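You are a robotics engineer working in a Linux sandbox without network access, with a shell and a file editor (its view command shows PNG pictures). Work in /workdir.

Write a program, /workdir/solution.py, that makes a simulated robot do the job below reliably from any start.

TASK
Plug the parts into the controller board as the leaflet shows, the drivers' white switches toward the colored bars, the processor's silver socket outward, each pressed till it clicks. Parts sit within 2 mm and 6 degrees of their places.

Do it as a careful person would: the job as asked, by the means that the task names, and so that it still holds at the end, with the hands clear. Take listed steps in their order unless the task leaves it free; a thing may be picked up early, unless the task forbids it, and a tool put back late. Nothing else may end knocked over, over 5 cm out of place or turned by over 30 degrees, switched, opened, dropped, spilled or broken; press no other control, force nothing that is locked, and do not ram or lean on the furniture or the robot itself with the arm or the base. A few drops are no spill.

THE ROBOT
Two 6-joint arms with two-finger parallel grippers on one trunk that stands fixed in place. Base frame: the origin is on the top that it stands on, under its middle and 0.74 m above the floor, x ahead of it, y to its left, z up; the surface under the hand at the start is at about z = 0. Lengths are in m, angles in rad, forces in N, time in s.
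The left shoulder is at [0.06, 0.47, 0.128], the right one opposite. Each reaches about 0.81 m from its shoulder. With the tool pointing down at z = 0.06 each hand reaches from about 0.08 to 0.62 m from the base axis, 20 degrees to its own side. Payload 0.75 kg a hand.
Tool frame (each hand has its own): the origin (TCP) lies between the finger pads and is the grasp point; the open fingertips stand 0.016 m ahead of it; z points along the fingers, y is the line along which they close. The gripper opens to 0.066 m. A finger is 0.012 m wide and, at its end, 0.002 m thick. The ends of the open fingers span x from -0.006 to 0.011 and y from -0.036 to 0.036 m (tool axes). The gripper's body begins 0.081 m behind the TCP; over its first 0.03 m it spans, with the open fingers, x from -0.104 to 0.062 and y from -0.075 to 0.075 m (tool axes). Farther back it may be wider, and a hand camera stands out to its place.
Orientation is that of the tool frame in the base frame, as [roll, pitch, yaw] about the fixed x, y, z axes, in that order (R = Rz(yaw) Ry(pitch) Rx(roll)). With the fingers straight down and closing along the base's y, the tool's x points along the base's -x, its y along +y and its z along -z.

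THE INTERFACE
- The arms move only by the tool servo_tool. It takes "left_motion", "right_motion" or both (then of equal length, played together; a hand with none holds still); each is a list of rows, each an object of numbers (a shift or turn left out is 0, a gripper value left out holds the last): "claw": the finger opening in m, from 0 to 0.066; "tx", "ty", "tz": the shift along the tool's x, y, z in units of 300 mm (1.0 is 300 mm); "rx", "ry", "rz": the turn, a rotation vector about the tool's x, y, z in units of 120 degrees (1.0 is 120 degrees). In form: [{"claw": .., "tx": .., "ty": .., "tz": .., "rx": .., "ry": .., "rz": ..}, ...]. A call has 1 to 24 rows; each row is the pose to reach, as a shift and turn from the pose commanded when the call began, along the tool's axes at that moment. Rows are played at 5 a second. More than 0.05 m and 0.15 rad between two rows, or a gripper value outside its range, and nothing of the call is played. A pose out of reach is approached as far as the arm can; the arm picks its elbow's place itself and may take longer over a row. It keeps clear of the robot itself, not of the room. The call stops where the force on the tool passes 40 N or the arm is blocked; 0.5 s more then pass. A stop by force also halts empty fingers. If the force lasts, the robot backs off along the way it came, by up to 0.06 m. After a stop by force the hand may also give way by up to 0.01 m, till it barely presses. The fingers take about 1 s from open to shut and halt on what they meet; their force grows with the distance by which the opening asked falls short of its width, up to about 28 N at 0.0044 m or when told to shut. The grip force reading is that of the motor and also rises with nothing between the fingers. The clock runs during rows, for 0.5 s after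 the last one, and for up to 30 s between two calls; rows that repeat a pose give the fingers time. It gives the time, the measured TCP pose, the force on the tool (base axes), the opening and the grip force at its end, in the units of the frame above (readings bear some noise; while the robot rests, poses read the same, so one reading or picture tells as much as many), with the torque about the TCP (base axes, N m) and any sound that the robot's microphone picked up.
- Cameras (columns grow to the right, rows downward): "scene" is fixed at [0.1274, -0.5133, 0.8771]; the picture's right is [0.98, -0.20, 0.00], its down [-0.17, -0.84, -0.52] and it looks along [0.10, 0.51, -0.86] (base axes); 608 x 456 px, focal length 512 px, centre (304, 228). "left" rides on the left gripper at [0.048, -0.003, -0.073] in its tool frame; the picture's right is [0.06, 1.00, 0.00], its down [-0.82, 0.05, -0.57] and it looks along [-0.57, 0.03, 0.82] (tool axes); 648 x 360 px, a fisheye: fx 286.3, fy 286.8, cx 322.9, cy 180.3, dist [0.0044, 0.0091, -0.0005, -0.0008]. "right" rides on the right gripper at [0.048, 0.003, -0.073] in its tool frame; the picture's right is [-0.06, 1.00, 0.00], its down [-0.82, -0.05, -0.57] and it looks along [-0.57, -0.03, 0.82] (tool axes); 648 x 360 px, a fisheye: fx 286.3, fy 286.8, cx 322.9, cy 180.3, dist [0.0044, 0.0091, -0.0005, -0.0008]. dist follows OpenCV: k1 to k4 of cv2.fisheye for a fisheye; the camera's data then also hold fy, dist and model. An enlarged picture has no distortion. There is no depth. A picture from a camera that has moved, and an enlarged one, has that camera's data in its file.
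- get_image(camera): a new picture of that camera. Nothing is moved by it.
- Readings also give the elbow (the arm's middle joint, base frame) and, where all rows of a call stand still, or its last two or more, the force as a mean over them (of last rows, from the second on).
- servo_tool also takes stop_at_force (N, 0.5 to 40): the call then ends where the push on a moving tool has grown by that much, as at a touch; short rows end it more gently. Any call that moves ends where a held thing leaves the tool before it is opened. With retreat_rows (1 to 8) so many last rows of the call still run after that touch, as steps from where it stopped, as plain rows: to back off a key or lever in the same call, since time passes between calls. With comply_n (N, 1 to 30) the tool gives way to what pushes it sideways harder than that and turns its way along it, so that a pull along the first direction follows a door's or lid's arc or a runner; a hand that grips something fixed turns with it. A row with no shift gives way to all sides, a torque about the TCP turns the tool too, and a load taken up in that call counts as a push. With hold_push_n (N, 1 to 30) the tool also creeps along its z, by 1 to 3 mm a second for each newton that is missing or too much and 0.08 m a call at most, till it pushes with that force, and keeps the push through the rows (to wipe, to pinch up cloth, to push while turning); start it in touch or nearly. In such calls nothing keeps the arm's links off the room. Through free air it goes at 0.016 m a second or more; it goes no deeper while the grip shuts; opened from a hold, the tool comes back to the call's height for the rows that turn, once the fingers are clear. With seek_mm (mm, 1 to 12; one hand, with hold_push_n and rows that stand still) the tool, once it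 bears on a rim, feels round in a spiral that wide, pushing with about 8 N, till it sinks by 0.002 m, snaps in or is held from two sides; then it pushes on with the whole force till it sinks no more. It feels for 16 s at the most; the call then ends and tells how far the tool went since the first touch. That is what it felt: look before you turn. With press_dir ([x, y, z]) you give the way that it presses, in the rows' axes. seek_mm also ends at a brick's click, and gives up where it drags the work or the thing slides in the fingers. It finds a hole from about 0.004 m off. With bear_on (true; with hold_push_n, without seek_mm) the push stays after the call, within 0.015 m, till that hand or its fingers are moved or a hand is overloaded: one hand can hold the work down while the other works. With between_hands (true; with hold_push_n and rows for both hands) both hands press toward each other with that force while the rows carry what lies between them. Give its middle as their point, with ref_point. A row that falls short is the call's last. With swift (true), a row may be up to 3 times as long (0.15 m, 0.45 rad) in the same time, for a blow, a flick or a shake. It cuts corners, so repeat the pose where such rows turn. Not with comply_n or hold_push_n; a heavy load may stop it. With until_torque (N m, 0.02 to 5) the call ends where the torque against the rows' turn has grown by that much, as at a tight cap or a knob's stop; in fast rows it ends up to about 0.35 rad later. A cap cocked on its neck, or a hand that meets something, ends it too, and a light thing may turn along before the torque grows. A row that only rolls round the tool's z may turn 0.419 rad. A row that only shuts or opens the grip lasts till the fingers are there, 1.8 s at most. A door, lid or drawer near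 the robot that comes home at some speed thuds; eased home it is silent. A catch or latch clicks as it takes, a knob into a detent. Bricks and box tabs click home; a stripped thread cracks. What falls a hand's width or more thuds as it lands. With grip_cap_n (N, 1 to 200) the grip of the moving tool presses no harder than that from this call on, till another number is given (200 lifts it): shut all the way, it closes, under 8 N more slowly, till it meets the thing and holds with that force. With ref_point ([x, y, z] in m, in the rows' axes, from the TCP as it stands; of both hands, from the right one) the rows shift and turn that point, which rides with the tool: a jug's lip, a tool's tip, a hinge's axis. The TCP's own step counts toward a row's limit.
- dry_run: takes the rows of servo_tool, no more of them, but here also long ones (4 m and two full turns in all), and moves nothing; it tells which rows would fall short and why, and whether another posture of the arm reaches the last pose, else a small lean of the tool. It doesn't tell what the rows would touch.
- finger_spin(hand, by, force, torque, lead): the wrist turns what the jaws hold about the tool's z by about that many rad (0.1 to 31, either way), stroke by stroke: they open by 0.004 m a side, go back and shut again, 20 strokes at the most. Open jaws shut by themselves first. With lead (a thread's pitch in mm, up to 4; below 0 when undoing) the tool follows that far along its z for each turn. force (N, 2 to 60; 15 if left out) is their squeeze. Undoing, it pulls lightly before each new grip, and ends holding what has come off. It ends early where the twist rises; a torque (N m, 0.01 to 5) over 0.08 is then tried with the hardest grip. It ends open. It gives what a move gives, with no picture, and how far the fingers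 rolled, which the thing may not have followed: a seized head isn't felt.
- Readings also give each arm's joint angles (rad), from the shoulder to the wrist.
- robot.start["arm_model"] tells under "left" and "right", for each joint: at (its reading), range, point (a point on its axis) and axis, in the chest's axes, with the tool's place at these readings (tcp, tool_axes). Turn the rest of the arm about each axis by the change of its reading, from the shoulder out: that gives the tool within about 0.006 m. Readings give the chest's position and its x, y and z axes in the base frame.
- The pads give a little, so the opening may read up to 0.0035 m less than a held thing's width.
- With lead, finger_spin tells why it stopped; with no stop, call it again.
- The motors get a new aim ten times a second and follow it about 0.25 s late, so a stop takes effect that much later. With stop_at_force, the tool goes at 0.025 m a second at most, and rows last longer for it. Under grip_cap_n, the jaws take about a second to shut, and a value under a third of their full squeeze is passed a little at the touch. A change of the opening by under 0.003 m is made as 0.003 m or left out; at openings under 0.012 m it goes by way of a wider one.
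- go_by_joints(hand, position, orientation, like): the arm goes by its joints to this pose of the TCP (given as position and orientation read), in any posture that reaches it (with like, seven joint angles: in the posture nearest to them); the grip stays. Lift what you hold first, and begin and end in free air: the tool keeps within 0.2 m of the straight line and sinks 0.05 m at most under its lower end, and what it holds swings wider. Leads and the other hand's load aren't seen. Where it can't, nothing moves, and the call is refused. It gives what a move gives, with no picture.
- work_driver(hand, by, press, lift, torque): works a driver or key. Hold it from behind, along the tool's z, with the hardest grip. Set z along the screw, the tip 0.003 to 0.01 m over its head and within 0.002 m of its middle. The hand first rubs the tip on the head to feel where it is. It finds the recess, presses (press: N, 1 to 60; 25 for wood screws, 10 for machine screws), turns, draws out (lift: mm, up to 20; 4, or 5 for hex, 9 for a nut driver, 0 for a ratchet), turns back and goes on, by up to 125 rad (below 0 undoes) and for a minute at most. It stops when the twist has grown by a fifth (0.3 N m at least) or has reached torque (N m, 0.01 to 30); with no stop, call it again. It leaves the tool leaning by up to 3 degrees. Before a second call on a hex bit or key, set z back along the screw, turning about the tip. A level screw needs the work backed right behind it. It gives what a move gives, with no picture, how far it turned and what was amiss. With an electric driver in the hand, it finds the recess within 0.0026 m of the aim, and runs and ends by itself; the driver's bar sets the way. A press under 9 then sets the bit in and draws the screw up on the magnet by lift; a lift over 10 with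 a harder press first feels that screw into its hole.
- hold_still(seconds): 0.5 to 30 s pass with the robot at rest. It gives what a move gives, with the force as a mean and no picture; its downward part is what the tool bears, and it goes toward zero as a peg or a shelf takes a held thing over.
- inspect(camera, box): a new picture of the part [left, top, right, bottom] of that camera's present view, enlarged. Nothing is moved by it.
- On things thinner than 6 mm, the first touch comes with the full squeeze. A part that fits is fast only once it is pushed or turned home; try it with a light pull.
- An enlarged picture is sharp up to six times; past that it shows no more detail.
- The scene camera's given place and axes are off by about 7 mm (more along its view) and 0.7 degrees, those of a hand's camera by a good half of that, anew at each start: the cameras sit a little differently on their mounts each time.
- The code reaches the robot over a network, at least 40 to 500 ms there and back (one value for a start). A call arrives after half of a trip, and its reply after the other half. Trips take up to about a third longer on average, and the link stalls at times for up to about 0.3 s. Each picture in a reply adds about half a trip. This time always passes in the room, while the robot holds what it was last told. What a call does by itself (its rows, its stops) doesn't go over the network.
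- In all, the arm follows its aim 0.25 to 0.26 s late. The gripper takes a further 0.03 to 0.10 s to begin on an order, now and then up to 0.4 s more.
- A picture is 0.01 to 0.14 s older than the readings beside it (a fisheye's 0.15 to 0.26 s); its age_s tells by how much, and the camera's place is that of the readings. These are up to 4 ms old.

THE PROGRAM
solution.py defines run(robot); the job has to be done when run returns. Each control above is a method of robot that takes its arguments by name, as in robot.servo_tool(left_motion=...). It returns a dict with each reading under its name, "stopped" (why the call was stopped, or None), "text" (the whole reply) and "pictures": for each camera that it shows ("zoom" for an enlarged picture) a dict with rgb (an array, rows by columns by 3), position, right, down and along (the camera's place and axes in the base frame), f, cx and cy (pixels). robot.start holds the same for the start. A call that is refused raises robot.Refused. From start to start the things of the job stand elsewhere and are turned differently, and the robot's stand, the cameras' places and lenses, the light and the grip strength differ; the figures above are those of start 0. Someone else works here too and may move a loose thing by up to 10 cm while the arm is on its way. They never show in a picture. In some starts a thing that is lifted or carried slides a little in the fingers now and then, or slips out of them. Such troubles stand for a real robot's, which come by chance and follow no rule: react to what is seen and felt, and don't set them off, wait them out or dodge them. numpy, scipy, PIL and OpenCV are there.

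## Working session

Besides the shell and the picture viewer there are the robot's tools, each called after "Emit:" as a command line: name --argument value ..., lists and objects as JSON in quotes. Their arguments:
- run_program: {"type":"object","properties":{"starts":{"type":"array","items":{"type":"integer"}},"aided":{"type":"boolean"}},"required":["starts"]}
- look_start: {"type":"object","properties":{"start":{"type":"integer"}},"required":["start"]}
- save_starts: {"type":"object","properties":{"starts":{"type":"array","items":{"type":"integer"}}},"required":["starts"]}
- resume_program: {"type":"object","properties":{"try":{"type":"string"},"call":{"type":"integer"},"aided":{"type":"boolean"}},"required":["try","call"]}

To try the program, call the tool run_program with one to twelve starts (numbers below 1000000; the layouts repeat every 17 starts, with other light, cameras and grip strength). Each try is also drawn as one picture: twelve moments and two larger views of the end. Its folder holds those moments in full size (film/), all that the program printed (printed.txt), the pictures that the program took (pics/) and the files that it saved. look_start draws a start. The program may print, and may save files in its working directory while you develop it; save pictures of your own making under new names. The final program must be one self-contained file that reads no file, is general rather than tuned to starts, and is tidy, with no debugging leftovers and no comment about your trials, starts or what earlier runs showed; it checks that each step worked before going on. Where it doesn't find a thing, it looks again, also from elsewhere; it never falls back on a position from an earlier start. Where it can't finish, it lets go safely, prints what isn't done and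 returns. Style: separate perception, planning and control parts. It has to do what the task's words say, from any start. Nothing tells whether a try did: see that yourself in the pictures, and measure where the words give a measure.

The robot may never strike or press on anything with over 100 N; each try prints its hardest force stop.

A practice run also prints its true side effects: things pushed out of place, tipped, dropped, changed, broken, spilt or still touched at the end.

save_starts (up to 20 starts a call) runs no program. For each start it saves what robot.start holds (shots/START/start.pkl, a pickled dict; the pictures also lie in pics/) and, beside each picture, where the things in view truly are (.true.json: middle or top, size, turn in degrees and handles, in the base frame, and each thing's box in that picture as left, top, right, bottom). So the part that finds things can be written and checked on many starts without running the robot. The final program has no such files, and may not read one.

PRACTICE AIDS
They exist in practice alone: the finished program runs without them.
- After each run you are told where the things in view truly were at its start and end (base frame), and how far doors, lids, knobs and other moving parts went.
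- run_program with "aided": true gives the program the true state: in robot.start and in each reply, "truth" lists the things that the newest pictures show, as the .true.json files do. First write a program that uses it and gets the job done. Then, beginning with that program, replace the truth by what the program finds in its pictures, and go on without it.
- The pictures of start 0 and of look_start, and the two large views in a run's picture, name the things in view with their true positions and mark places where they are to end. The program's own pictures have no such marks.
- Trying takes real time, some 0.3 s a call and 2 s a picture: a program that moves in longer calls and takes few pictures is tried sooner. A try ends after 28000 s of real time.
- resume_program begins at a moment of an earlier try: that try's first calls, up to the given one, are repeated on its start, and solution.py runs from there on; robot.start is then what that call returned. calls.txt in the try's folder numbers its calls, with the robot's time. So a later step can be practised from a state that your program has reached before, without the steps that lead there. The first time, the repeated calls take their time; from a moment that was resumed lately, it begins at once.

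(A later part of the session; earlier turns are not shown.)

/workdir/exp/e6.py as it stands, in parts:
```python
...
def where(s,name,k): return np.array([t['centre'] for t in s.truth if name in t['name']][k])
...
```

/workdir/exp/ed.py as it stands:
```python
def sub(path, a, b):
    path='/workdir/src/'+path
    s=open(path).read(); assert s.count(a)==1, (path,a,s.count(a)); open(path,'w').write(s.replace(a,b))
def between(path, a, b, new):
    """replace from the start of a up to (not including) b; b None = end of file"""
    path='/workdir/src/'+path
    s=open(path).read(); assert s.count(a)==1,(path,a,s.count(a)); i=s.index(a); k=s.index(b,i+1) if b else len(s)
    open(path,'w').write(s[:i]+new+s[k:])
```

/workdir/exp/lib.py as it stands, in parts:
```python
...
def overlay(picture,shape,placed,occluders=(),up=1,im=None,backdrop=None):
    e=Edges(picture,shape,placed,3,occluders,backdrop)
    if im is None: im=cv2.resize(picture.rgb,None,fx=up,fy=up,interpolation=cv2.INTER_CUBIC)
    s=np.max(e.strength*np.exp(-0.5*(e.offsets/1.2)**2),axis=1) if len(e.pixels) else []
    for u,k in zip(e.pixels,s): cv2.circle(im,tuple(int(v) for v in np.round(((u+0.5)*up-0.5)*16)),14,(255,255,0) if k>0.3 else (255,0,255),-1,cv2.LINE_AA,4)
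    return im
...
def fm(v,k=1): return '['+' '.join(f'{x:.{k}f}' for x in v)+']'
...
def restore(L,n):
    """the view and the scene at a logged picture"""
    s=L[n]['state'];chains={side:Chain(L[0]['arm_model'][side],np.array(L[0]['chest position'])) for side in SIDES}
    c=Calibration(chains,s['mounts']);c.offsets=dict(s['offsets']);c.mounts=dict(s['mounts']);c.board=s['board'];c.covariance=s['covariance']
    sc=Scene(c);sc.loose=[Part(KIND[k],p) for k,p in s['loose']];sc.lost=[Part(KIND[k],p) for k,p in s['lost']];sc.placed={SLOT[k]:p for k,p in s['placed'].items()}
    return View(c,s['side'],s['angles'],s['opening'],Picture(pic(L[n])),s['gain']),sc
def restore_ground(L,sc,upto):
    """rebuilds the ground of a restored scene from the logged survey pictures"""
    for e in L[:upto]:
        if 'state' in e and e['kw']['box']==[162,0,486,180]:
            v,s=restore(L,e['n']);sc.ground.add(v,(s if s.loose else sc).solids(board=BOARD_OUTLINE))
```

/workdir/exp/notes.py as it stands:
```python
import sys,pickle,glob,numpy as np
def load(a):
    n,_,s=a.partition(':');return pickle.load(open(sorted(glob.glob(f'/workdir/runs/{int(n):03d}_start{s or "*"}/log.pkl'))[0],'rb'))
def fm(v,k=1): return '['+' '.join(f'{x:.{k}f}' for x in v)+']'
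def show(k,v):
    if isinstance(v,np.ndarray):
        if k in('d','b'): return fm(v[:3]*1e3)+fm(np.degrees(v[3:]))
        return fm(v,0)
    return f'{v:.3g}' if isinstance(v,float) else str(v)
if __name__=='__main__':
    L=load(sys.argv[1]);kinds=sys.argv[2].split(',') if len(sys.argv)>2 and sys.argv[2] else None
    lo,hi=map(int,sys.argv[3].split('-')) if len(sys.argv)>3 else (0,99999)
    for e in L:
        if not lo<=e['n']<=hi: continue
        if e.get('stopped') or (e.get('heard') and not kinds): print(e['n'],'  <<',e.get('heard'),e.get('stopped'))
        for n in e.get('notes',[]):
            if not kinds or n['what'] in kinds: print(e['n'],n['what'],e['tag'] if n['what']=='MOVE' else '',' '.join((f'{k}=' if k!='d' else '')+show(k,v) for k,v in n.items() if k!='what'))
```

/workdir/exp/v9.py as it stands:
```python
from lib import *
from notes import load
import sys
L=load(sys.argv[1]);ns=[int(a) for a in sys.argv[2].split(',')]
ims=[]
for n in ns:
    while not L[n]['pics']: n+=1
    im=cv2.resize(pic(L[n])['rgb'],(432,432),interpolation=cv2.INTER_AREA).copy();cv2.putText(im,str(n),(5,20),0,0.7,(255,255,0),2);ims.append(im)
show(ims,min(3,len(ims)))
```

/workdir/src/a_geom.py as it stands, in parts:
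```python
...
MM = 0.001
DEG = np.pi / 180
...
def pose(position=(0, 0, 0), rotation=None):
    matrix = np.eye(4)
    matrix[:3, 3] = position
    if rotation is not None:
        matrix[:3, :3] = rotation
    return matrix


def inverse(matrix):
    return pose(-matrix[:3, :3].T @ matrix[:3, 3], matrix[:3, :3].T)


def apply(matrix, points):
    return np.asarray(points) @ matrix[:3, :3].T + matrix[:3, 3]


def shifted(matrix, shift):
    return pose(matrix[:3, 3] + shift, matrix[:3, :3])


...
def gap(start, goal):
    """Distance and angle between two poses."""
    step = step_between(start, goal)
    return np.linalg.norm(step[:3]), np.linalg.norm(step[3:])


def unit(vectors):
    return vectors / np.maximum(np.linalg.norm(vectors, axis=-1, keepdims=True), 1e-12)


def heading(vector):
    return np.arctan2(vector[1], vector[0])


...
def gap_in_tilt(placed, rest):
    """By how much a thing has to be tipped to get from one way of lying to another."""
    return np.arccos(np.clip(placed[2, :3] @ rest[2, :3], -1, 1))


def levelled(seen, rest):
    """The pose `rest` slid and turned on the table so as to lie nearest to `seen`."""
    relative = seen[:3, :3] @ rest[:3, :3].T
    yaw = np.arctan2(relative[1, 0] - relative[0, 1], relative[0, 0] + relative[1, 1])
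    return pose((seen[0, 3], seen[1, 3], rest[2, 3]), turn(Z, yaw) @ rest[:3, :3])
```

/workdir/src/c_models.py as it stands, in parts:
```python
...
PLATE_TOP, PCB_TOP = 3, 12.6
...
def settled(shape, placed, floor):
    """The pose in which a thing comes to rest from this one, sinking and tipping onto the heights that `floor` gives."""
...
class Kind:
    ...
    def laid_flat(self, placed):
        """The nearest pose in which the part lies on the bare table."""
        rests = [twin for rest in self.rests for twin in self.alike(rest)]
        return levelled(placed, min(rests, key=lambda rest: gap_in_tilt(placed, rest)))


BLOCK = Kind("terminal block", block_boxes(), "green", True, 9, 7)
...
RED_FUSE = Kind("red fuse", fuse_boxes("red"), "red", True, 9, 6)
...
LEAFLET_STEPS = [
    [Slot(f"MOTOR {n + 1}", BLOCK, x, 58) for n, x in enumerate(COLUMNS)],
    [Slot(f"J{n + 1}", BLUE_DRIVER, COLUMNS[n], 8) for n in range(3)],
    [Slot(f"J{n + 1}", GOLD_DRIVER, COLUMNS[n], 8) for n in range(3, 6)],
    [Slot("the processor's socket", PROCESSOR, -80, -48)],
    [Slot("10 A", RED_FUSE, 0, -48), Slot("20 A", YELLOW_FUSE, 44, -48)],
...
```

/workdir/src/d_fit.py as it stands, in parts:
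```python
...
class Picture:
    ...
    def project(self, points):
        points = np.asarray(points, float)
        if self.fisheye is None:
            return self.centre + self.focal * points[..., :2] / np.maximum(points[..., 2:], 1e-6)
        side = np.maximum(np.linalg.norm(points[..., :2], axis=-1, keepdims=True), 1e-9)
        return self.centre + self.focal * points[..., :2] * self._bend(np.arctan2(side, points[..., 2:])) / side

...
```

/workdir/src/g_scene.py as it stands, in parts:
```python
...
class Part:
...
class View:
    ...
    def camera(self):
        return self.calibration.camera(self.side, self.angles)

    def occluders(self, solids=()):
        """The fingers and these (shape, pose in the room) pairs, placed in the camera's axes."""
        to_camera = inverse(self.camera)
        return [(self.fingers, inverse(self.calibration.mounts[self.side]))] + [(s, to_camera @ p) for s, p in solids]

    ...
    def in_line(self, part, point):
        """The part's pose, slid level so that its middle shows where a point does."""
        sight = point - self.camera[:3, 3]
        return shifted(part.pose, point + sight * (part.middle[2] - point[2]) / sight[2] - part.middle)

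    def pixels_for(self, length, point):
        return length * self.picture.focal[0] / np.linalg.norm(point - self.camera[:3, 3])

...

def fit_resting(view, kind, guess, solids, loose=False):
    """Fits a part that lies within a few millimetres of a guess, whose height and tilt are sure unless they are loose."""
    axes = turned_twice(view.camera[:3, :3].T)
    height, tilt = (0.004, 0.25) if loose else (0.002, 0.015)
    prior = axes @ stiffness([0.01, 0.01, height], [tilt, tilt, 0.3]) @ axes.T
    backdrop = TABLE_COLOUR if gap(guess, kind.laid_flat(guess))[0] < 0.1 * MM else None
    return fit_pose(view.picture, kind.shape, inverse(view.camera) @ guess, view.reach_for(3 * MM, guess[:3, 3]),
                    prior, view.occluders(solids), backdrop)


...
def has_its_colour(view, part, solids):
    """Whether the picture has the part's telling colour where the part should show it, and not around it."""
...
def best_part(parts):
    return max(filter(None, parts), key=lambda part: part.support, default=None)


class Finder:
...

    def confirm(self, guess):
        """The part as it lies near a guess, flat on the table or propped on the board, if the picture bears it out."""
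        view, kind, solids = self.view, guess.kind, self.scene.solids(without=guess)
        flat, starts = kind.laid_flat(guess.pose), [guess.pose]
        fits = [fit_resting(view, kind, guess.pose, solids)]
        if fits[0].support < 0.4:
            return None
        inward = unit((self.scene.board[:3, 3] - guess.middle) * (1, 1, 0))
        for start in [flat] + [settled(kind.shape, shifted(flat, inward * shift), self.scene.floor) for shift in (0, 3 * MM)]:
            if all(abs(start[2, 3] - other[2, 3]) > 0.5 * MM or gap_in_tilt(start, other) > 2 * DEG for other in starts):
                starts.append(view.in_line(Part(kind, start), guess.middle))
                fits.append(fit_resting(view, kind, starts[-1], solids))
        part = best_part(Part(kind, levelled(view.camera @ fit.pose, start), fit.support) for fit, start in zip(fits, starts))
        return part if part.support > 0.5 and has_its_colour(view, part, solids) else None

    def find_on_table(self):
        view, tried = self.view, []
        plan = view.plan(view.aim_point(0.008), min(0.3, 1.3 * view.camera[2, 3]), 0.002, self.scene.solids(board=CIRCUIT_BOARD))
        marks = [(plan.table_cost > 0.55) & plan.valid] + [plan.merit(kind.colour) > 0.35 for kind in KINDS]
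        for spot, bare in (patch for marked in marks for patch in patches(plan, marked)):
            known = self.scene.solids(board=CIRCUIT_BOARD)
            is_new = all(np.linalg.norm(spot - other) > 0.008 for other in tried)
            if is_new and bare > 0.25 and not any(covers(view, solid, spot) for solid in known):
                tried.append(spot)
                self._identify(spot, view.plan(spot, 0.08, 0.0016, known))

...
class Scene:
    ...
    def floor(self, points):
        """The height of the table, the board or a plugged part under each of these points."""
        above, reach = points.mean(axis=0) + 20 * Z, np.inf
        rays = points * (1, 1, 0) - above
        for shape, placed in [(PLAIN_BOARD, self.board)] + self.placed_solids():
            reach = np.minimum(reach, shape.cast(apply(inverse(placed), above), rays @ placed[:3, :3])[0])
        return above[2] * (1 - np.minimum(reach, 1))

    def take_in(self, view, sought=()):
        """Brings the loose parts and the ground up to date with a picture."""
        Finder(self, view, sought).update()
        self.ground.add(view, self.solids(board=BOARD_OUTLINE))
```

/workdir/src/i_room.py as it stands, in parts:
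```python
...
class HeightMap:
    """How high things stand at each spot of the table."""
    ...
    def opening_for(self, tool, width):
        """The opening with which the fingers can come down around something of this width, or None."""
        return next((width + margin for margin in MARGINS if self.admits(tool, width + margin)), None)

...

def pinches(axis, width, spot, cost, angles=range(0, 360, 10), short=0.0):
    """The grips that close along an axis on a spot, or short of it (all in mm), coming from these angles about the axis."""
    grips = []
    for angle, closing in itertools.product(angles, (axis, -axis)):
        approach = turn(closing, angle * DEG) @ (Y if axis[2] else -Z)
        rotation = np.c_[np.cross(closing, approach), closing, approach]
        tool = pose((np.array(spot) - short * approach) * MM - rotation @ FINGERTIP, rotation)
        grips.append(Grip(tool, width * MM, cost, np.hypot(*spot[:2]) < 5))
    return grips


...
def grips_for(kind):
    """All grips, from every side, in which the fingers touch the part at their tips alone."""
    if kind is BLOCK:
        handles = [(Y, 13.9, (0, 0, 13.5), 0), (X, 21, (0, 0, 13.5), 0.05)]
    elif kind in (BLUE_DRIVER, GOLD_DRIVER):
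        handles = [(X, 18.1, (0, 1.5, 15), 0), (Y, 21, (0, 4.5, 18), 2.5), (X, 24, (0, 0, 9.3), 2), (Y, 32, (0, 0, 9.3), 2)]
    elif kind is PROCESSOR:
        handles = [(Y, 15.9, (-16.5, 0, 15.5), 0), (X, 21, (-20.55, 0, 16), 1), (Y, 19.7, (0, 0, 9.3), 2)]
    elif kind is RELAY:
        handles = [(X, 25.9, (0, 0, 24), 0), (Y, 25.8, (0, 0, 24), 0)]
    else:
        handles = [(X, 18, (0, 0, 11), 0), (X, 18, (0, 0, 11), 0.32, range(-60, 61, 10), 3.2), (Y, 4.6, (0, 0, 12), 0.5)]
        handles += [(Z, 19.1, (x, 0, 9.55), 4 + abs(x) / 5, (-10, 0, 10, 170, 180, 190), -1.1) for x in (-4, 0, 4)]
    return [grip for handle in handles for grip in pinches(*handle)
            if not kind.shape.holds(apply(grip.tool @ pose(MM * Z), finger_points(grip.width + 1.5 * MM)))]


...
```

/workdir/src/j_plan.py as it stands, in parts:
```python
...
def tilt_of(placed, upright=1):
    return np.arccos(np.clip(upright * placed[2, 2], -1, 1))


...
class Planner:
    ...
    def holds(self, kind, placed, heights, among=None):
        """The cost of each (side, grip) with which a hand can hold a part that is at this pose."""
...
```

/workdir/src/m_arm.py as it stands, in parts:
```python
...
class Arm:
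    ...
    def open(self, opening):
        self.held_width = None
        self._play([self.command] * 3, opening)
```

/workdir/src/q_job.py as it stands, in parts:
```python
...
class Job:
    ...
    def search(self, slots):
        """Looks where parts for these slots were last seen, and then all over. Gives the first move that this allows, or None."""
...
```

```bash
cd /workdir/exp && python notes.py 22:234 MOVE,MISHAP,DROP 0-450 | cut -c1-150 | head -24; python notes.py 22:234 "" 794-835 | cut -c1-150 | head -40; cat tr.py; python tr.py 22:234 fuse 0-900 | head -30
```

```text
40 MOVE None kind=terminal block side=left at=[162 3 11] w=13.9 tilt=0
61 MOVE MOTOR 1 kind=terminal block side=right at=[470 -274 11] w=13.9 tilt=0
84 MOVE MOTOR 6 kind=terminal block side=right at=[535 -197 11] w=13.9 tilt=10
107 MOVE MOTOR 5 kind=terminal block side=left at=[521 60 11] w=13.9 tilt=10
135 MOVE MOTOR 2 kind=terminal block side=right at=[484 -126 11] w=13.9 tilt=20
139 MOVE MOTOR 4 kind=terminal block side=right at=[510 -18 11] w=21 tilt=20
160 MOVE table kind=terminal block side=left at=[198 -10 11] w=13.9 tilt=0
194 MOVE MOTOR 3 kind=terminal block side=right at=[543 -61 11] w=13.9 tilt=20
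206 DROP  at=[483 -5 70]
208 MISHAP  text=the terminal block slipped out of the fingers
242 MOVE MOTOR 4 kind=terminal block side=left at=[304 110 20] w=21 tilt=20
246 MOVE table kind=terminal block side=left at=[304 110 20] w=21 tilt=20
248 MOVE table kind=terminal block side=left at=[301 5 23] w=13.9 tilt=60
258 MISHAP  text=the terminal block was not gripped
261 MOVE table kind=terminal block side=left at=[301 5 23] w=13.9 tilt=60
263 MOVE table kind=terminal block side=left at=[301 5 23] w=13.9 tilt=60
310 MOVE table kind=terminal block side=left at=[300 109 25] w=21 tilt=30
364 MOVE MOTOR 4 kind=terminal block side=left at=[302 109 27] w=13.9 tilt=60
373 MISHAP  text=the terminal block was not gripped
376 MOVE table kind=terminal block side=left at=[302 109 27] w=13.9 tilt=60
383 MISHAP  text=the terminal block was not gripped
386 MOVE table kind=terminal block side=left at=[302 109 27] w=13.9 tilt=60
394 MISHAP  text=the terminal block was not gripped
397 MOVE table kind=terminal block side=left at=[302 109 27] w=13.9 tilt=60
794 MOVE the processor's socket kind=yellow fuse side=left at=[475 96 8] w=19.1 tilt=10.1
796 SEARCH  at=[475 96 0]
798 SEARCH  at=[297 109 0]
800 SEARCH  at=[475 96 0]
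802 SEARCH  at=[297 109 0]
804 MOVE table kind=red fuse side=left at=[297 109 2] w=18 tilt=50
806 SEARCH  at=[475 96 0]
809 SEARCH  at=[299 110 0]
811 SEARCH  at=[475 96 0]
813 SEARCH  at=[299 110 0]
815 SEARCH  at=[475 96 0]
817 SEARCH  at=[299 110 0]
820 SEARCH  at=[648 176 0]
822 SEARCH  at=[648 -48 0]
826 SEARCH  at=[648 64 0]
829 SEARCH  at=[88 400 0]
829 SEARCH  at=[648 -496 0]
829 SEARCH  at=[648 -160 0]
833 SEARCH  at=[648 -384 0]
from lg import *
import sys
from notes import load
L=load(sys.argv[1]);name=sys.argv[2];lo,hi=map(int,sys.argv[3].split('-'));seen=set()
for e in L[lo:hi+1]:
    for x in e.get('truth') or []:
        k=(tuple(x['centre']),x['yaw'],x['tilt'])
        if name in x['name'] and k not in seen: seen.add(k);print(e['n'],e['call'],e['tag'],k)
0 start None ((0.298, 0.113, 0.005), 93.0, 90)
0 start None ((0.476, 0.101, 0.006), 119.0, 101)
```

```bash
cd /workdir/exp && rm -f ../tmp/a.png && python v9.py 22:234 243,366,796,798,805,929 && python tr.py 22:234 "" 0-0 | head -30; python tr.py 22:234 block 200-900 | tail
```

```text
0 start None ((0.258, 0.329, 0.014), 55.0, 0)
0 start None ((0.523, 0.065, 0.011), 140.0, 0)
0 start None ((0.236, 0.153, 0.014), -81.0, 0)
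0 start None ((0.475, -0.269, 0.011), -3.0, 0)
0 start None ((0.358, 0.287, 0.014), -102.0, 0)
0 start None ((0.163, 0.005, 0.011), 35.0, 0)
0 start None ((0.057, 0.153, 0.011), -78.0, 0)
0 start None ((0.511, -0.013, 0.011), -43.0, 0)
0 start None ((0.104, 0.043, 0.011), 132.0, 0)
0 start None ((0.537, -0.193, 0.011), 62.0, 0)
0 start None ((0.458, 0.313, 0.011), -155.0, 0)
0 start None ((0.486, -0.122, 0.011), -1.0, 0)
0 start None ((0.157, 0.102, 0.012), 175.0, 0)
0 start None ((0.266, -0.216, 0.018), 63.0, 0)
0 start None ((0.298, 0.113, 0.005), 93.0, 90)
0 start None ((0.476, 0.101, 0.006), 119.0, 101)
200 servo_tool MOTOR 4 ((0.443, 0.123, 0.025), 90.0, 0)
200 servo_tool MOTOR 4 ((0.443, -0.045, 0.025), -90.0, 0)
200 servo_tool MOTOR 4 ((0.443, 0.165, 0.025), 90.0, 0)
200 servo_tool MOTOR 4 ((0.443, 0.081, 0.025), 90.0, 0)
200 servo_tool MOTOR 4 ((0.443, -0.003, 0.025), 90.0, 0)
200 servo_tool MOTOR 4 ((0.545, -0.055, 0.011), 7.0, 0)
204 servo_tool MOTOR 4 ((0.545, -0.056, 0.011), 6.0, 0)
205 servo_tool MOTOR 4 ((0.51, -0.02, 0.067), -92.0, 34)
206 servo_tool MOTOR 4 ((0.486, 0.002, 0.067), -162.0, 34)
207 servo_tool MOTOR 4 ((0.485, 0.032, 0.008), -78.0, 93)
```

View /workdir/tmp/a.png

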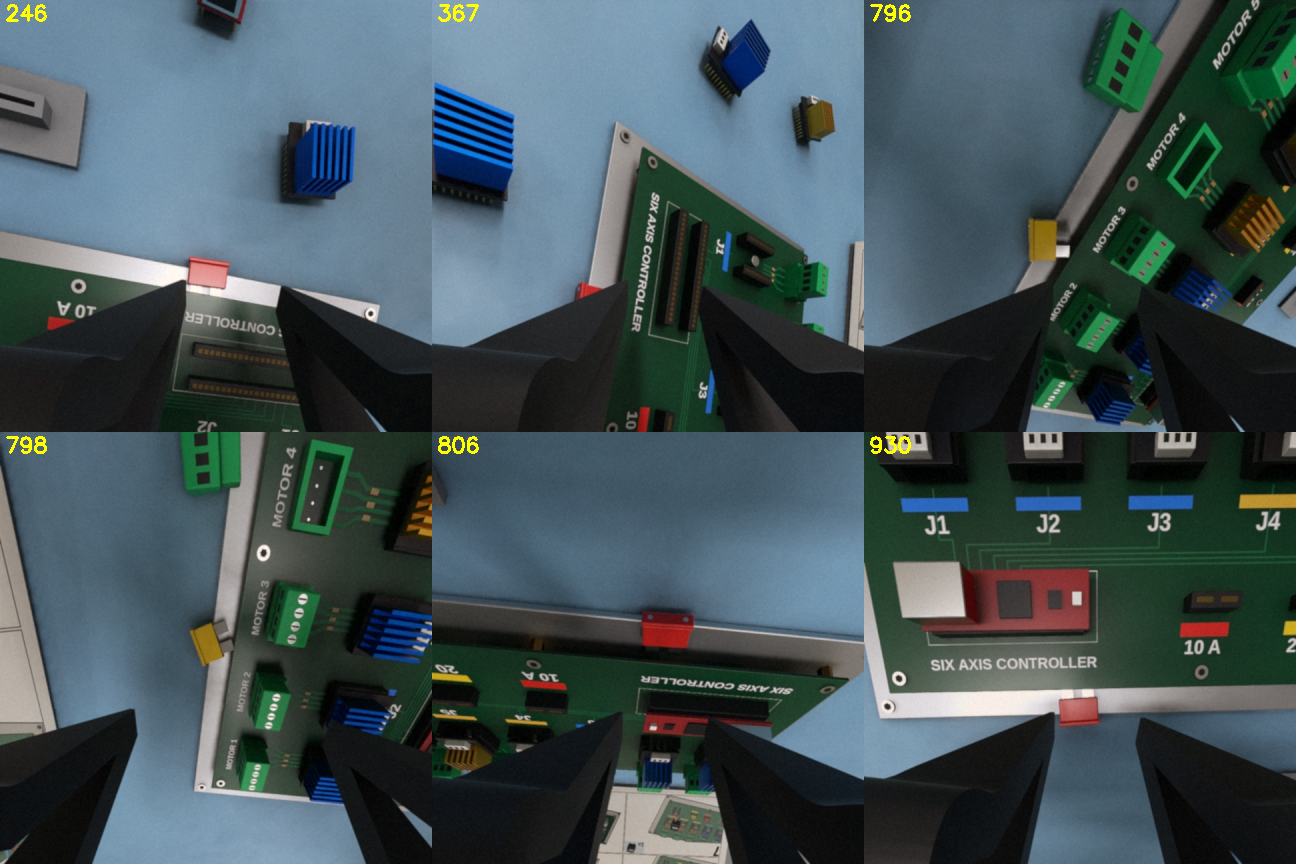

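```bash
cd /workdir/exp && cat > w12.py <<'EOF'
from lib import *
from notes import load
import time,sys
L=load(sys.argv[1])
for n in map(int,sys.argv[2].split(',')):
    while 'state' not in L[n]: n+=1
    v,sc=restore(L,n);first=restore(L,[e['n'] for e in L if 'state' in e and e['n']>42][0])[1];restore_ground(L,first,60);sc.ground=first.ground
    sc.loose=[p for p in sc.loose if p.kind is not BLOCK]
    before=[(p.kind.name,fm(apply(inverse(sc.board),p.middle)*1e3),round(np.degrees(tilt_of(p.pose)))) for p in sc.loose if 'fuse' in p.kind.name]
    print(n,'before',before)
    t0=time.time();sc.take_in(v);t1=time.time()
    slots=[s for s in LEAFLET_STEPS[4] if s not in sc.placed];P=Planner(sc)
    for p in sc.loose:
        if 'fuse' in p.kind.name:
            H=HeightMap(sc,p);h=P.holds(p.kind,p.pose,H)
            print('   ',p.kind.name,fm(apply(inverse(sc.board),p.middle)*1e3),'tilt %.0f'%np.degrees(tilt_of(p.pose)),'%.2f'%p.support,len(h),[(s,round(g.width*1e3,1),round(c,1),round(np.degrees(tilt_of(p.pose@g.tool,-1))),round((H.opening_for(p.pose@g.tool,g.width)-g.width)*1e3)) for (s,g),c in sorted(h.items(),key=lambda x:x[1])[:3]])
EOF
python w12.py 22:234 44,246,796,798,800,802,806,809,811,813; python - <<'EOF'
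import sys;sys.path.insert(0,'/workdir/exp')
from notes import load
L=load('22:234');print([ (x['name'],x['centre'],x['yaw'],x.get('size')) for x in L[0]['truth'] if 'board' in x['name']])
EOF
```

```text
50 before [('yellow fuse', '[-41.0 93.1 2.4]', 88)]
    yellow fuse [-41.0 93.1 2.4] tilt 88 1.00 0 []
246 before [('yellow fuse', '[-41.0 91.1 5.1]', 100), ('red fuse', '[-54.4 -87.0 2.4]', 88)]
    yellow fuse [-41.0 91.1 5.1] tilt 100 1.00 0 []
    red fuse [-54.4 -87.0 2.4] tilt 88 1.00 0 []
796 before [('yellow fuse', '[-40.7 89.9 8.0]', 113), ('red fuse', '[-52.5 -87.8 2.4]', 88)]
    yellow fuse [-40.5 90.7 6.2] tilt 103 0.83 0 []
    red fuse [-52.5 -87.8 2.4] tilt 88 1.00 8 [('left', 18.0, np.float64(2.4), 28, 11), ('left', 18.0, np.float64(2.4), 28, 11), ('right', 18.0, np.float64(3.0), 28, 11)]
798 before [('yellow fuse', '[-40.4 90.7 6.2]', 103), ('red fuse', '[-52.5 -87.8 2.4]', 88)]
    yellow fuse [-40.4 90.5 6.2] tilt 103 0.88 0 []
    red fuse [-52.5 -87.8 2.4] tilt 88 1.00 8 [('left', 18.0, np.float64(2.4), 28, 11), ('left', 18.0, np.float64(2.4), 28, 11), ('right', 18.0, np.float64(3.0), 28, 11)]
800 before [('yellow fuse', '[-40.4 90.5 6.2]', 103), ('red fuse', '[-52.5 -87.8 2.4]', 88)]
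    yellow fuse [-40.4 90.5 6.2] tilt 103 1.00 0 []
    red fuse [-52.5 -87.8 2.4] tilt 88 1.00 8 [('left', 18.0, np.float64(2.4), 28, 11), ('left', 18.0, np.float64(2.4), 28, 11), ('right', 18.0, np.float64(3.0), 28, 11)]
802 before [('yellow fuse', '[-40.4 90.5 6.2]', 103), ('red fuse', '[-52.5 -87.8 2.4]', 88)]
    yellow fuse [-39.7 92.6 2.4] tilt 88 0.82 0 []
    red fuse [-52.5 -87.8 2.4] tilt 88 1.00 8 [('left', 18.0, np.float64(2.4), 28, 11), ('left', 18.0, np.float64(2.4), 28, 11), ('right', 18.0, np.float64(3.0), 28, 11)]
806 before [('yellow fuse', '[-40.8 90.1 6.2]', 103), ('red fuse', '[-52.5 -87.8 2.4]', 88)]
    yellow fuse [-40.8 90.1 6.2] tilt 103 1.00 0 []
    red fuse [-52.9 -85.8 2.4] tilt 88 0.73 0 []
809 before [('yellow fuse', '[-40.8 90.2 6.2]', 103), ('red fuse', '[-53.0 -85.8 2.4]', 88)]
    yellow fuse [-40.5 90.8 6.2] tilt 103 0.90 0 []
    red fuse [-53.0 -85.8 2.4] tilt 88 1.00 0 []
811 before [('yellow fuse', '[-40.5 90.8 6.2]', 103), ('red fuse', '[-53.0 -85.8 2.4]', 88)]
    yellow fuse [-40.5 90.8 6.2] tilt 103 1.00 0 []
    red fuse [-53.0 -85.8 2.4] tilt 88 1.00 0 []
813 before [('yellow fuse', '[-40.5 90.8 6.2]', 103), ('red fuse', '[-53.0 -85.8 2.4]', 88)]
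    yellow fuse [-39.4 92.4 2.4] tilt 88 0.81 0 []
    red fuse [-53.0 -85.8 2.4] tilt 88 1.00 0 []
[]
```

```bash
cd /workdir/exp && ls ../shots | tr '\n' ' '; python - <<'EOF'
import json,glob,numpy as np
for s in range(17):
    T={}
    for f in glob.glob(f'/workdir/shots/{s}/**/*.true.json',recursive=True):
        d=json.load(open(f));d=d if isinstance(d,list) else d.get('things',d)
        for x in d: T[(x['name'],tuple(x.get('centre',x.get('top'))))]=x
    if s==0: print({x['name'] for x in T.values()})
    b=[x for x in T.values() if 'board' in x['name']]
    if not b: print(s,'no board');continue
    b=b[0];c=np.array(b.get('centre',b.get('top')))[:2];a=np.radians(b['yaw']);R=np.array([[np.cos(a),np.sin(a)],[-np.sin(a),np.cos(a)]])
    out=[]
    for x in T.values():
        if x is b or 'centre' not in x: continue
        p=R@(np.array(x['centre'][:2])-c)*1e3;d=np.hypot(*np.maximum(np.abs(p)-(147,92),0))
        if d<30: out.append((x['name'][:8],p.round().astype(int).tolist(),round(x['centre'][2]*1e3),round(x['yaw']-b['yaw']),x['tilt']))
    print(s,out)
EOF
```

```text
0 1 10 11 12 13 14 15 16 2 3 4 5 6 7 8 9 {'red fuse', 'blue stepper driver', 'yellow fuse', 'gold stepper driver', 'black relay', 'red processor module', 'green terminal block'}
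0 no board
1 no board
2 no board
3 no board
4 no board
5 no board
6 no board
7 no board
8 no board
9 no board
10 no board
11 no board
12 no board
13 no board
14 no board
15 no board
16 no board
```

```bash
cd /workdir/exp && cat > w13.py <<'EOF'
# all parts at the start of each layout in board axes (board from the seated blocks and drivers at the end of a run)
from lib import *
from notes import load
import glob,re,pickle
seen={}
for f in sorted(glob.glob('/workdir/runs/02[012]_start*/log.pkl'))+sorted(glob.glob('/workdir/runs/01[89]_start*/log.pkl')):
    run,s=map(int,re.search(r'runs/(\d+)_start(\d+)',f).groups())
    if s%17 in seen: continue
    L=pickle.load(open(f,'rb'))
    if not L[0].get('truth'): continue
    pts={tuple(x['centre'][:2]):x for e in L for x in e.get('truth') or [] if 'block' in x['name'] and abs(x['centre'][2]-0.025)<0.0006 and x['tilt']<2}
    st_=[e for e in L if 'state' in e]
    if not st_: continue
    board=st_[-1]['state']['board']
    if len(pts)<4: continue
    P=np.array(list(pts));loc=apply(inverse(board),np.c_[P,np.zeros(len(P))])[:,:2]*1e3
    off=np.median(loc-np.c_[np.round((loc[:,0]-21)/42)*42+21,np.full(len(P),58)],axis=0)
    out=[]
    for x in L[0]['truth']:
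        p=apply(inverse(board),np.array(x['centre']))[:2]*1e3-off;d=np.hypot(*np.maximum(np.abs(p)-(147,92),0))
        if d<24: out.append((x['name'][:8],p.round().astype(int).tolist(),round(x['centre'][2]*1e3),round((x['yaw']-np.degrees(heading(board[:,0])))%360),x['tilt']))
    seen[s%17]=(run,s,out)
for k in sorted(seen): print(k,*seen[k])
EOF
python w13.py
```

```text
0 20 102 []
1 20 103 []
2 20 104 []
4 21 208 []
5 21 209 []
6 21 210 []
7 21 211 [('yellow f', [-15, 109], 2, 89, 87)]
8 21 212 []
9 21 213 [('green te', [-68, -113], 11, 267, 0)]
10 21 214 []
11 21 215 [('red fuse', [-113, 97], 5, 107, 91)]
12 21 216 []
13 22 234 [('red fuse', [-52, -87], 5, 183, 90), ('yellow f', [-41, 91], 6, 209, 101)]
14 21 218 [('gold ste', [-113, -115], 11, 96, 0), ('red fuse', [154, -71], 4, 170, 89)]
15 21 219 [('green te', [88, -100], 11, 5, 0), ('green te', [71, 112], 11, 1, 0), ('red fuse', [-158, -30], 3, 326, 93)]
16 20 101 [('green te', [89, -99], 11, 181, 0)]
```

```bash
cd /workdir/exp && cat > /tmp/x.py <<'EOF'
from ed import *
between('g_scene','    def confirm(self, guess):','    def find_on_table(self):','''    def confirm(self, guess):
        """The part as it lies near a guess, flat on the table or propped on the board, if the picture bears it out."""
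        view, kind, solids = self.view, guess.kind, self.scene.solids(without=guess)
        if fit_resting(view, kind, guess.pose, solids).support < 0.4:
            return None
        flat, inward = kind.laid_flat(guess.pose), unit((self.scene.board[:3, 3] - guess.middle) * (1, 1, 0))
        starts = [] if is_level_with(flat, guess.pose) else [guess.pose]
        for start in (settled(kind.shape, shifted(flat, inward * shift * MM), self.scene.floor) for shift in (-3, 0, 3)):
            if not any(is_level_with(start, other) for other in starts):
                starts.append(view.in_line(Part(kind, start), guess.middle))
        fits = [fit_resting(view, kind, start, solids) for start in starts]
        part = best_part(Part(kind, levelled(view.camera @ fit.pose, start), fit.support) for fit, start in zip(fits, starts))
        return part if part.support > 0.5 and has_its_colour(view, part, solids) else None

''')
sub('g_scene','''def fit_resting(view''','''def is_level_with(a, b):
    return abs(a[2, 3] - b[2, 3]) < 0.5 * MM and gap_in_tilt(a, b) < 2 * DEG


def fit_resting(view''')
sub('g_scene','''TABLE_COLOUR if gap(guess, kind.laid_flat(guess))[0] < 0.1 * MM else None''','''TABLE_COLOUR if is_level_with(guess, kind.laid_flat(guess)) else None''')
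sub('g_scene','''        return above[2] * (1 - np.minimum(reach, 1))
''','''        heights = above[2] * (1 - np.minimum(reach, 1))
        return np.where(points[:, 2] < (PCB_TOP - 1.6) * MM, np.minimum(heights, PLATE_TOP * MM), heights)
''')
sub('g_scene','''"""The height of the table, the board or a plugged part under each of these points."""''','''"""The height of what bears each of these points: the table, the board's plate, its circuit board or a plugged part."""''')
sub('i_room','''        handles += [(Z, 19.1,''','''        handles += [(X, 19.1, (0, 0, z), 2 + abs(z - 18) / 2, SIDEWAYS) for z in (18, 21)] + [(X, 18, (0, 0, 5), 3, SIDEWAYS)]
        handles += [(Z, 19.1,''')
sub('i_room','''def pinches(axis''','''SIDEWAYS = [angle + half for angle in range(50, 131, 10) for half in (0, 180)]


def pinches(axis''')
EOF
cat ed.py; PYTHONPATH=. python /tmp/x.py && python w12.py 22:234 44,246,796,798,800,802,806,809,811,813 | sed 's/np.float64//g'
```

```text
def sub(path, a, b):
    path='/workdir/src/'+path
    s=open(path).read(); assert s.count(a)==1, (path,a,s.count(a)); open(path,'w').write(s.replace(a,b))
def between(path, a, b, new):
    """replace from the start of a up to (not including) b; b None = end of file"""
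    path='/workdir/src/'+path
    s=open(path).read(); assert s.count(a)==1,(path,a,s.count(a)); i=s.index(a); k=s.index(b,i+1) if b else len(s)
    open(path,'w').write(s[:i]+new+s[k:])Traceback (most recent call last):
  File "/tmp/x.py", line 2, in <module>
    between('g_scene','    def confirm(self, guess):','    def find_on_table(self):','''    def confirm(self, guess):
    ~~~~~~~^^^^^^^^^^^^^^^^^^^^^^^^^^^^^^^^^^^^^^^^^^^^^^^^^^^^^^^^^^^^^^^^^^^^^^^^^^^^^^^^^^^^^^^^^^^^^^^^^^^^^^^^^^
            """The part as it lies near a guess, flat on the table or propped on the board, if the picture bears it out."""
            ^^^^^^^^^^^^^^^^^^^^^^^^^^^^^^^^^^^^^^^^^^^^^^^^^^^^^^^^^^^^^^^^^^^^^^^^^^^^^^^^^^^^^^^^^^^^^^^^^^^^^^^^^^^^^^^
    ...<11 lines>...
    
    
    ''')
    ^^^^
  File "/workdir/exp/ed.py", line 7, in between
    s=open(path).read(); assert s.count(a)==1,(path,a,s.count(a)); i=s.index(a); k=s.index(b,i+1) if b else len(s)
      ~~~~^^^^^^
FileNotFoundError: [Errno 2] No such file or directory: '/workdir/src/g_scene'
```

```bash
cd /workdir/exp && sed -i "s|path='/workdir/src/'+path|path='/workdir/src/'+path.removesuffix('.py')+'.py'|" ed.py && PYTHONPATH=. python /tmp/x.py && python w12.py 22:234 44,246,796,798,800,802,806,809,811,813 | sed 's/np.float64//g'
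```

```text
50 before [('yellow fuse', '[-41.0 93.1 2.4]', 88)]
    yellow fuse [-41.0 93.1 2.4] tilt 88 1.00 3 [('left', 19.1, (2.3), 8, 11), ('left', 19.1, (2.4), 8, 11), ('left', 19.1, (3.5), 18, 11)]
246 before [('yellow fuse', '[-41.0 91.1 5.1]', 100), ('red fuse', '[-54.4 -87.0 2.4]', 88)]
    yellow fuse [-41.0 91.1 5.1] tilt 100 1.00 7 [('left', 19.1, (1.6), 5, 11), ('left', 19.1, (2.3), 5, 11), ('left', 19.1, (2.3), 5, 11)]
    red fuse [-54.4 -87.0 2.4] tilt 88 1.00 15 [('left', 19.1, (2.1), 8, 11), ('left', 19.1, (2.1), 8, 11), ('left', 19.1, (2.8), 18, 11)]
796 before [('yellow fuse', '[-40.7 89.9 8.0]', 113), ('red fuse', '[-52.5 -87.8 2.4]', 88)]
    yellow fuse [-40.5 90.6 5.7] tilt 101 0.81 3 [('left', 19.1, (1.8), 12, 11), ('left', 19.1, (2.6), 12, 11), ('left', 19.1, (2.6), 12, 11)]
    red fuse [-52.5 -87.8 2.4] tilt 88 1.00 23 [('left', 19.1, (1.3), 8, 11), ('left', 19.1, (2.0), 18, 11), ('left', 19.1, (2.0), 18, 11)]
798 before [('yellow fuse', '[-40.4 90.7 6.2]', 103), ('red fuse', '[-52.5 -87.8 2.4]', 88)]
    yellow fuse [-40.5 90.5 5.6] tilt 101 0.90 4 [('left', 19.1, (2.1), 8, 11), ('left', 19.1, (2.6), 12, 11), ('left', 19.1, (2.6), 12, 11)]
    red fuse [-52.5 -87.8 2.4] tilt 88 1.00 23 [('left', 19.1, (1.3), 8, 11), ('left', 19.1, (2.0), 18, 11), ('left', 19.1, (2.0), 18, 11)]
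800 before [('yellow fuse', '[-40.4 90.5 6.2]', 103), ('red fuse', '[-52.5 -87.8 2.4]', 88)]
    yellow fuse [-40.4 90.5 6.2] tilt 103 1.00 5 [('left', 19.1, (1.8), 11, 11), ('left', 19.1, (2.5), 11, 11), ('left', 19.1, (2.6), 11, 11)]
    red fuse [-52.5 -87.8 2.4] tilt 88 1.00 23 [('left', 19.1, (1.3), 8, 11), ('left', 19.1, (2.0), 18, 11), ('left', 19.1, (2.0), 18, 11)]
802 before [('yellow fuse', '[-40.4 90.5 6.2]', 103), ('red fuse', '[-52.5 -87.8 2.4]', 88)]
    yellow fuse [-40.3 91.5 5.0] tilt 100 0.87 7 [('left', 19.1, (1.5), 5, 11), ('left', 19.1, (2.3), 5, 11), ('left', 19.1, (2.3), 5, 11)]
    red fuse [-52.5 -87.8 2.4] tilt 88 1.00 23 [('left', 19.1, (1.3), 8, 11), ('left', 19.1, (2.0), 18, 11), ('left', 19.1, (2.0), 18, 11)]
806 before [('yellow fuse', '[-40.8 90.1 6.2]', 103), ('red fuse', '[-52.5 -87.8 2.4]', 88)]
    yellow fuse [-40.8 90.1 6.2] tilt 103 1.00 5 [('left', 19.1, (2.6), 11, 11), ('left', 19.1, (3.3), 11, 8), ('left', 19.1, (4.0), 11, 8)]
    red fuse [-52.5 -87.8 2.4] tilt 88 0.00 23 [('left', 19.1, (1.3), 8, 11), ('left', 19.1, (2.0), 18, 11), ('left', 19.1, (2.0), 18, 11)]
809 before [('yellow fuse', '[-40.8 90.2 6.2]', 103), ('red fuse', '[-53.0 -85.8 2.4]', 88)]
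    yellow fuse [-40.5 90.8 6.2] tilt 103 0.90 5 [('left', 19.1, (1.8), 11, 11), ('left', 19.1, (1.8), 11, 11), ('left', 19.1, (2.5), 11, 11)]
    red fuse [-53.0 -85.8 2.4] tilt 88 1.00 8 [('left', 19.1, (2.1), 8, 11), ('left', 19.1, (2.1), 8, 11), ('left', 19.1, (2.8), 18, 11)]
811 before [('yellow fuse', '[-40.5 90.8 6.2]', 103), ('red fuse', '[-53.0 -85.8 2.4]', 88)]
    yellow fuse [-40.5 90.8 6.2] tilt 103 1.00 5 [('left', 19.1, (1.8), 11, 11), ('left', 19.1, (1.8), 11, 11), ('left', 19.1, (2.5), 11, 11)]
    red fuse [-53.0 -85.8 2.4] tilt 88 1.00 8 [('left', 19.1, (2.1), 8, 11), ('left', 19.1, (2.1), 8, 11), ('left', 19.1, (2.8), 18, 11)]
813 before [('yellow fuse', '[-40.5 90.8 6.2]', 103), ('red fuse', '[-53.0 -85.8 2.4]', 88)]
    yellow fuse [-39.9 91.6 4.9] tilt 99 0.88 7 [('left', 19.1, (1.5), 5, 11), ('left', 19.1, (2.3), 5, 11), ('left', 19.1, (2.3), 5, 11)]
    red fuse [-53.0 -85.8 2.4] tilt 88 1.00 8 [('left', 19.1, (2.1), 8, 11), ('left', 19.1, (2.1), 8, 11), ('left', 19.1, (2.8), 18, 11)]
```

```bash
cd /workdir/exp && cat > /tmp/y.py <<'EOF'
from lib import *
from notes import load
L=load('22:234');ims=[]
for n in (246,806,930):
    v,sc=restore(L,n);g=[p for p in sc.loose if p.kind is RED_FUSE][0];sol=sc.solids(without=g)
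    sol=[s for s in sol if s[0] is not BLOCK.shape]
    f=fit_resting(v,g.kind,g.pose,sol);print(n,'first',f.support,f.count,fm(apply(inverse(sc.board),Part(g.kind,v.camera@f.pose).middle)*1e3))
    flat=g.kind.laid_flat(g.pose);inward=unit((sc.board[:3,3]-g.middle)*(1,1,0))
    for sh in (-3,0,3):
        s=settled(g.kind.shape,shifted(flat,inward*sh*MM),sc.floor);s2=v.in_line(Part(g.kind,s),Part(g.kind,v.camera@f.pose).middle)
        f2=fit_resting(v,g.kind,s2,sol);print('  ',sh,fm(apply(inverse(sc.board),Part(g.kind,s).middle)*1e3),round(np.degrees(tilt_of(s))),'%.2f'%f2.support,fm(apply(inverse(sc.board),Part(g.kind,v.camera@f2.pose).middle)*1e3),has_its_colour(v,Part(g.kind,v.camera@f2.pose),sol))
    im=overlay(v.picture,g.kind.shape,f2.pose,v.occluders(sol));u=v.picture.project(apply(f2.pose,g.kind.shape.middle));s=int(v.pixels_for(0.06,g.middle))
    ims.append(cv2.resize(cv2.getRectSubPix(im,(s,s),tuple(map(float,u))),(400,400),interpolation=cv2.INTER_CUBIC))
show(ims,3,1)
EOF
rm -f ../tmp/a.png; PYTHONPATH=. python /tmp/y.py
```

```text
Traceback (most recent call last):
  File "/tmp/y.py", line 1, in <module>
    from lib import *
  File "/workdir/exp/lib.py", line 4, in <module>
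    exec(''.join(open(f).read() for f in sorted(_g.glob('/workdir/src/*.py'))))
    ~~~~^^^^^^^^^^^^^^^^^^^^^^^^^^^^^^^^^^^^^^^^^^^^^^^^^^^^^^^^^^^^^^^^^^^^^^^
  File "<string>", line 6, in <module>
ModuleNotFoundError: No module named 'cv2'
```

View /workdir/tmp/a.png

```text
The path /workdir/tmp/a.png does not exist. Please provide a valid path.
```

```bash
cd /workdir/exp && rm -f ../tmp/a.png; PYTHONPATH=.:$PYTHONPATH python /tmp/y.py
```

```text
246 first 0.7851383765065529 261 [-53.1 -87.0 6.8]
   -3 [-56.0 -89.8 5.8] 110 0.75 [-53.8 -86.9 1.6] True
   0 [-54.4 -87.0 5.3] 90 0.78 [-53.3 -87.0 5.2] True
   3 [-52.8 -84.5 5.4] 88 0.79 [-53.3 -87.0 5.2] True
806 first 0.7250520029238808 271 [-52.9 -85.8 4.0]
   -3 [-54.0 -90.6 5.8] 110 0.50 [-52.5 -90.0 7.7] True
   0 [-52.5 -87.8 5.3] 90 0.81 [-52.8 -86.9 5.4] True
   3 [-51.0 -85.2 5.3] 90 0.81 [-52.8 -86.9 5.4] True
930 first 0.23118408957652276 303 [-49.9 -89.0 6.3]
   -3 [-50.6 -94.3 4.8] 102 0.48 [-52.4 -86.9 3.5] True
   0 [-49.2 -91.7 5.3] 106 0.45 [-52.2 -86.8 3.5] True
   3 [-47.8 -89.2 6.4] 112 0.35 [-50.9 -87.0 6.4] True
```

View /workdir/tmp/a.png

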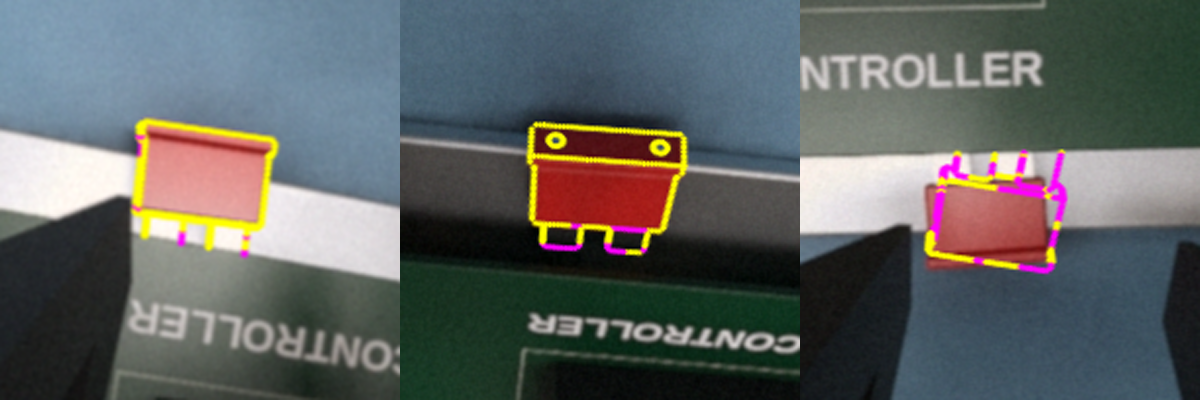

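```bash
cd /workdir/exp && cat > /tmp/x.py <<'EOF'
from ed import *
sub('g_scene','''        if fit_resting(view, kind, guess.pose, solids).support < 0.4:
            return None
''','''        rough = fit_resting(view, kind, guess.pose, solids)
        if rough.support < 0.4:
            return None
''')
sub('g_scene','''view.in_line(Part(kind, start), guess.middle))
        fits''','''view.in_line(Part(kind, start), Part(kind, view.camera @ rough.pose).middle))
        fits''')
EOF
PYTHONPATH=.:$PYTHONPATH python /tmp/x.py; cat > /tmp/y.py <<'EOF'
import glob,pickle,numpy as np,re
good=[];bad=[]
for f in sorted(glob.glob('/workdir/runs/02[12]_start*/log.pkl')):
    L=pickle.load(open(f,'rb'));N=[(e['n'],n) for e in L for n in e.get('notes',[])]
    for i,(k,n) in enumerate(N):
        if n['what']=='pick':
            nxt=[m for _,m in N[i+1:] if m['what'] in('held','MISHAP','MOVE','DROP')][0]
            (bad if nxt['what']=='MISHAP' and 'slipped' not in nxt['text'] else good).append((round(n['sup'],2),re.search(r'(\d+_start\d+)',f).group(1)[1:],k,n['kind'][:6],nxt.get('text','')[-18:]))
print(len(good),sorted(good)[:8]);print(np.percentile([g[0] for g in good],[1,5,25,50]))
print([b[0] for b in bad if '234' in b[1]]);print([b for b in bad if '234' not in b[1]])
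EOF
python /tmp/y.py
```

```text
375 [(0.37, '22_start234', 1118, 'red fu', ''), (0.51, '22_start232', 270, 'blue d', ''), (0.54, '22_start226', 486, 'proces', ''), (0.56, '22_start226', 452, 'proces', ''), (0.6, '22_start236', 332, 'blue d', ''), (0.65, '21_start212', 346, 'gold d', ''), (0.66, '21_start209', 274, 'gold d', ''), (0.66, '22_start226', 512, 'proces', '')]
[0.5896 0.777  0.83   0.86  ]
[0.25, 0.54, 0.57, 0.55, 0.31, 0.67, 0.56, 0.56, 0.6, 0.56, 0.56, 0.57, 0.48, 0.57, 0.54, 0.73, 0.68, 0.57, 0.55, 0.56, 0.77, 0.57, 0.36]
[(0.93, '21_start211', 168, 'termin', 'the terminal block'), (0.77, '21_start211', 432, 'yellow', 'se was not gripped'), (0.87, '21_start211', 446, 'yellow', 'se was not gripped'), (0.82, '21_start211', 459, 'yellow', 'se was not gripped'), (0.71, '21_start219', 389, 'red fu', 'se was not gripped'), (0.81, '21_start219', 399, 'red fu', 'se was not gripped'), (0.0, '22_start235', 1266, 'gold d', 'nd the gold driver'), (0.84, '22_start236', 648, 'gold d', 'er was not gripped'), (0.69, '22_start236', 1902, 'proces', 'ound the processor'), (0.75, '22_start236', 1917, 'proces', 'ound the processor'), (0.91, '22_start236', 2002, 'red fu', 'se was not gripped')]
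```

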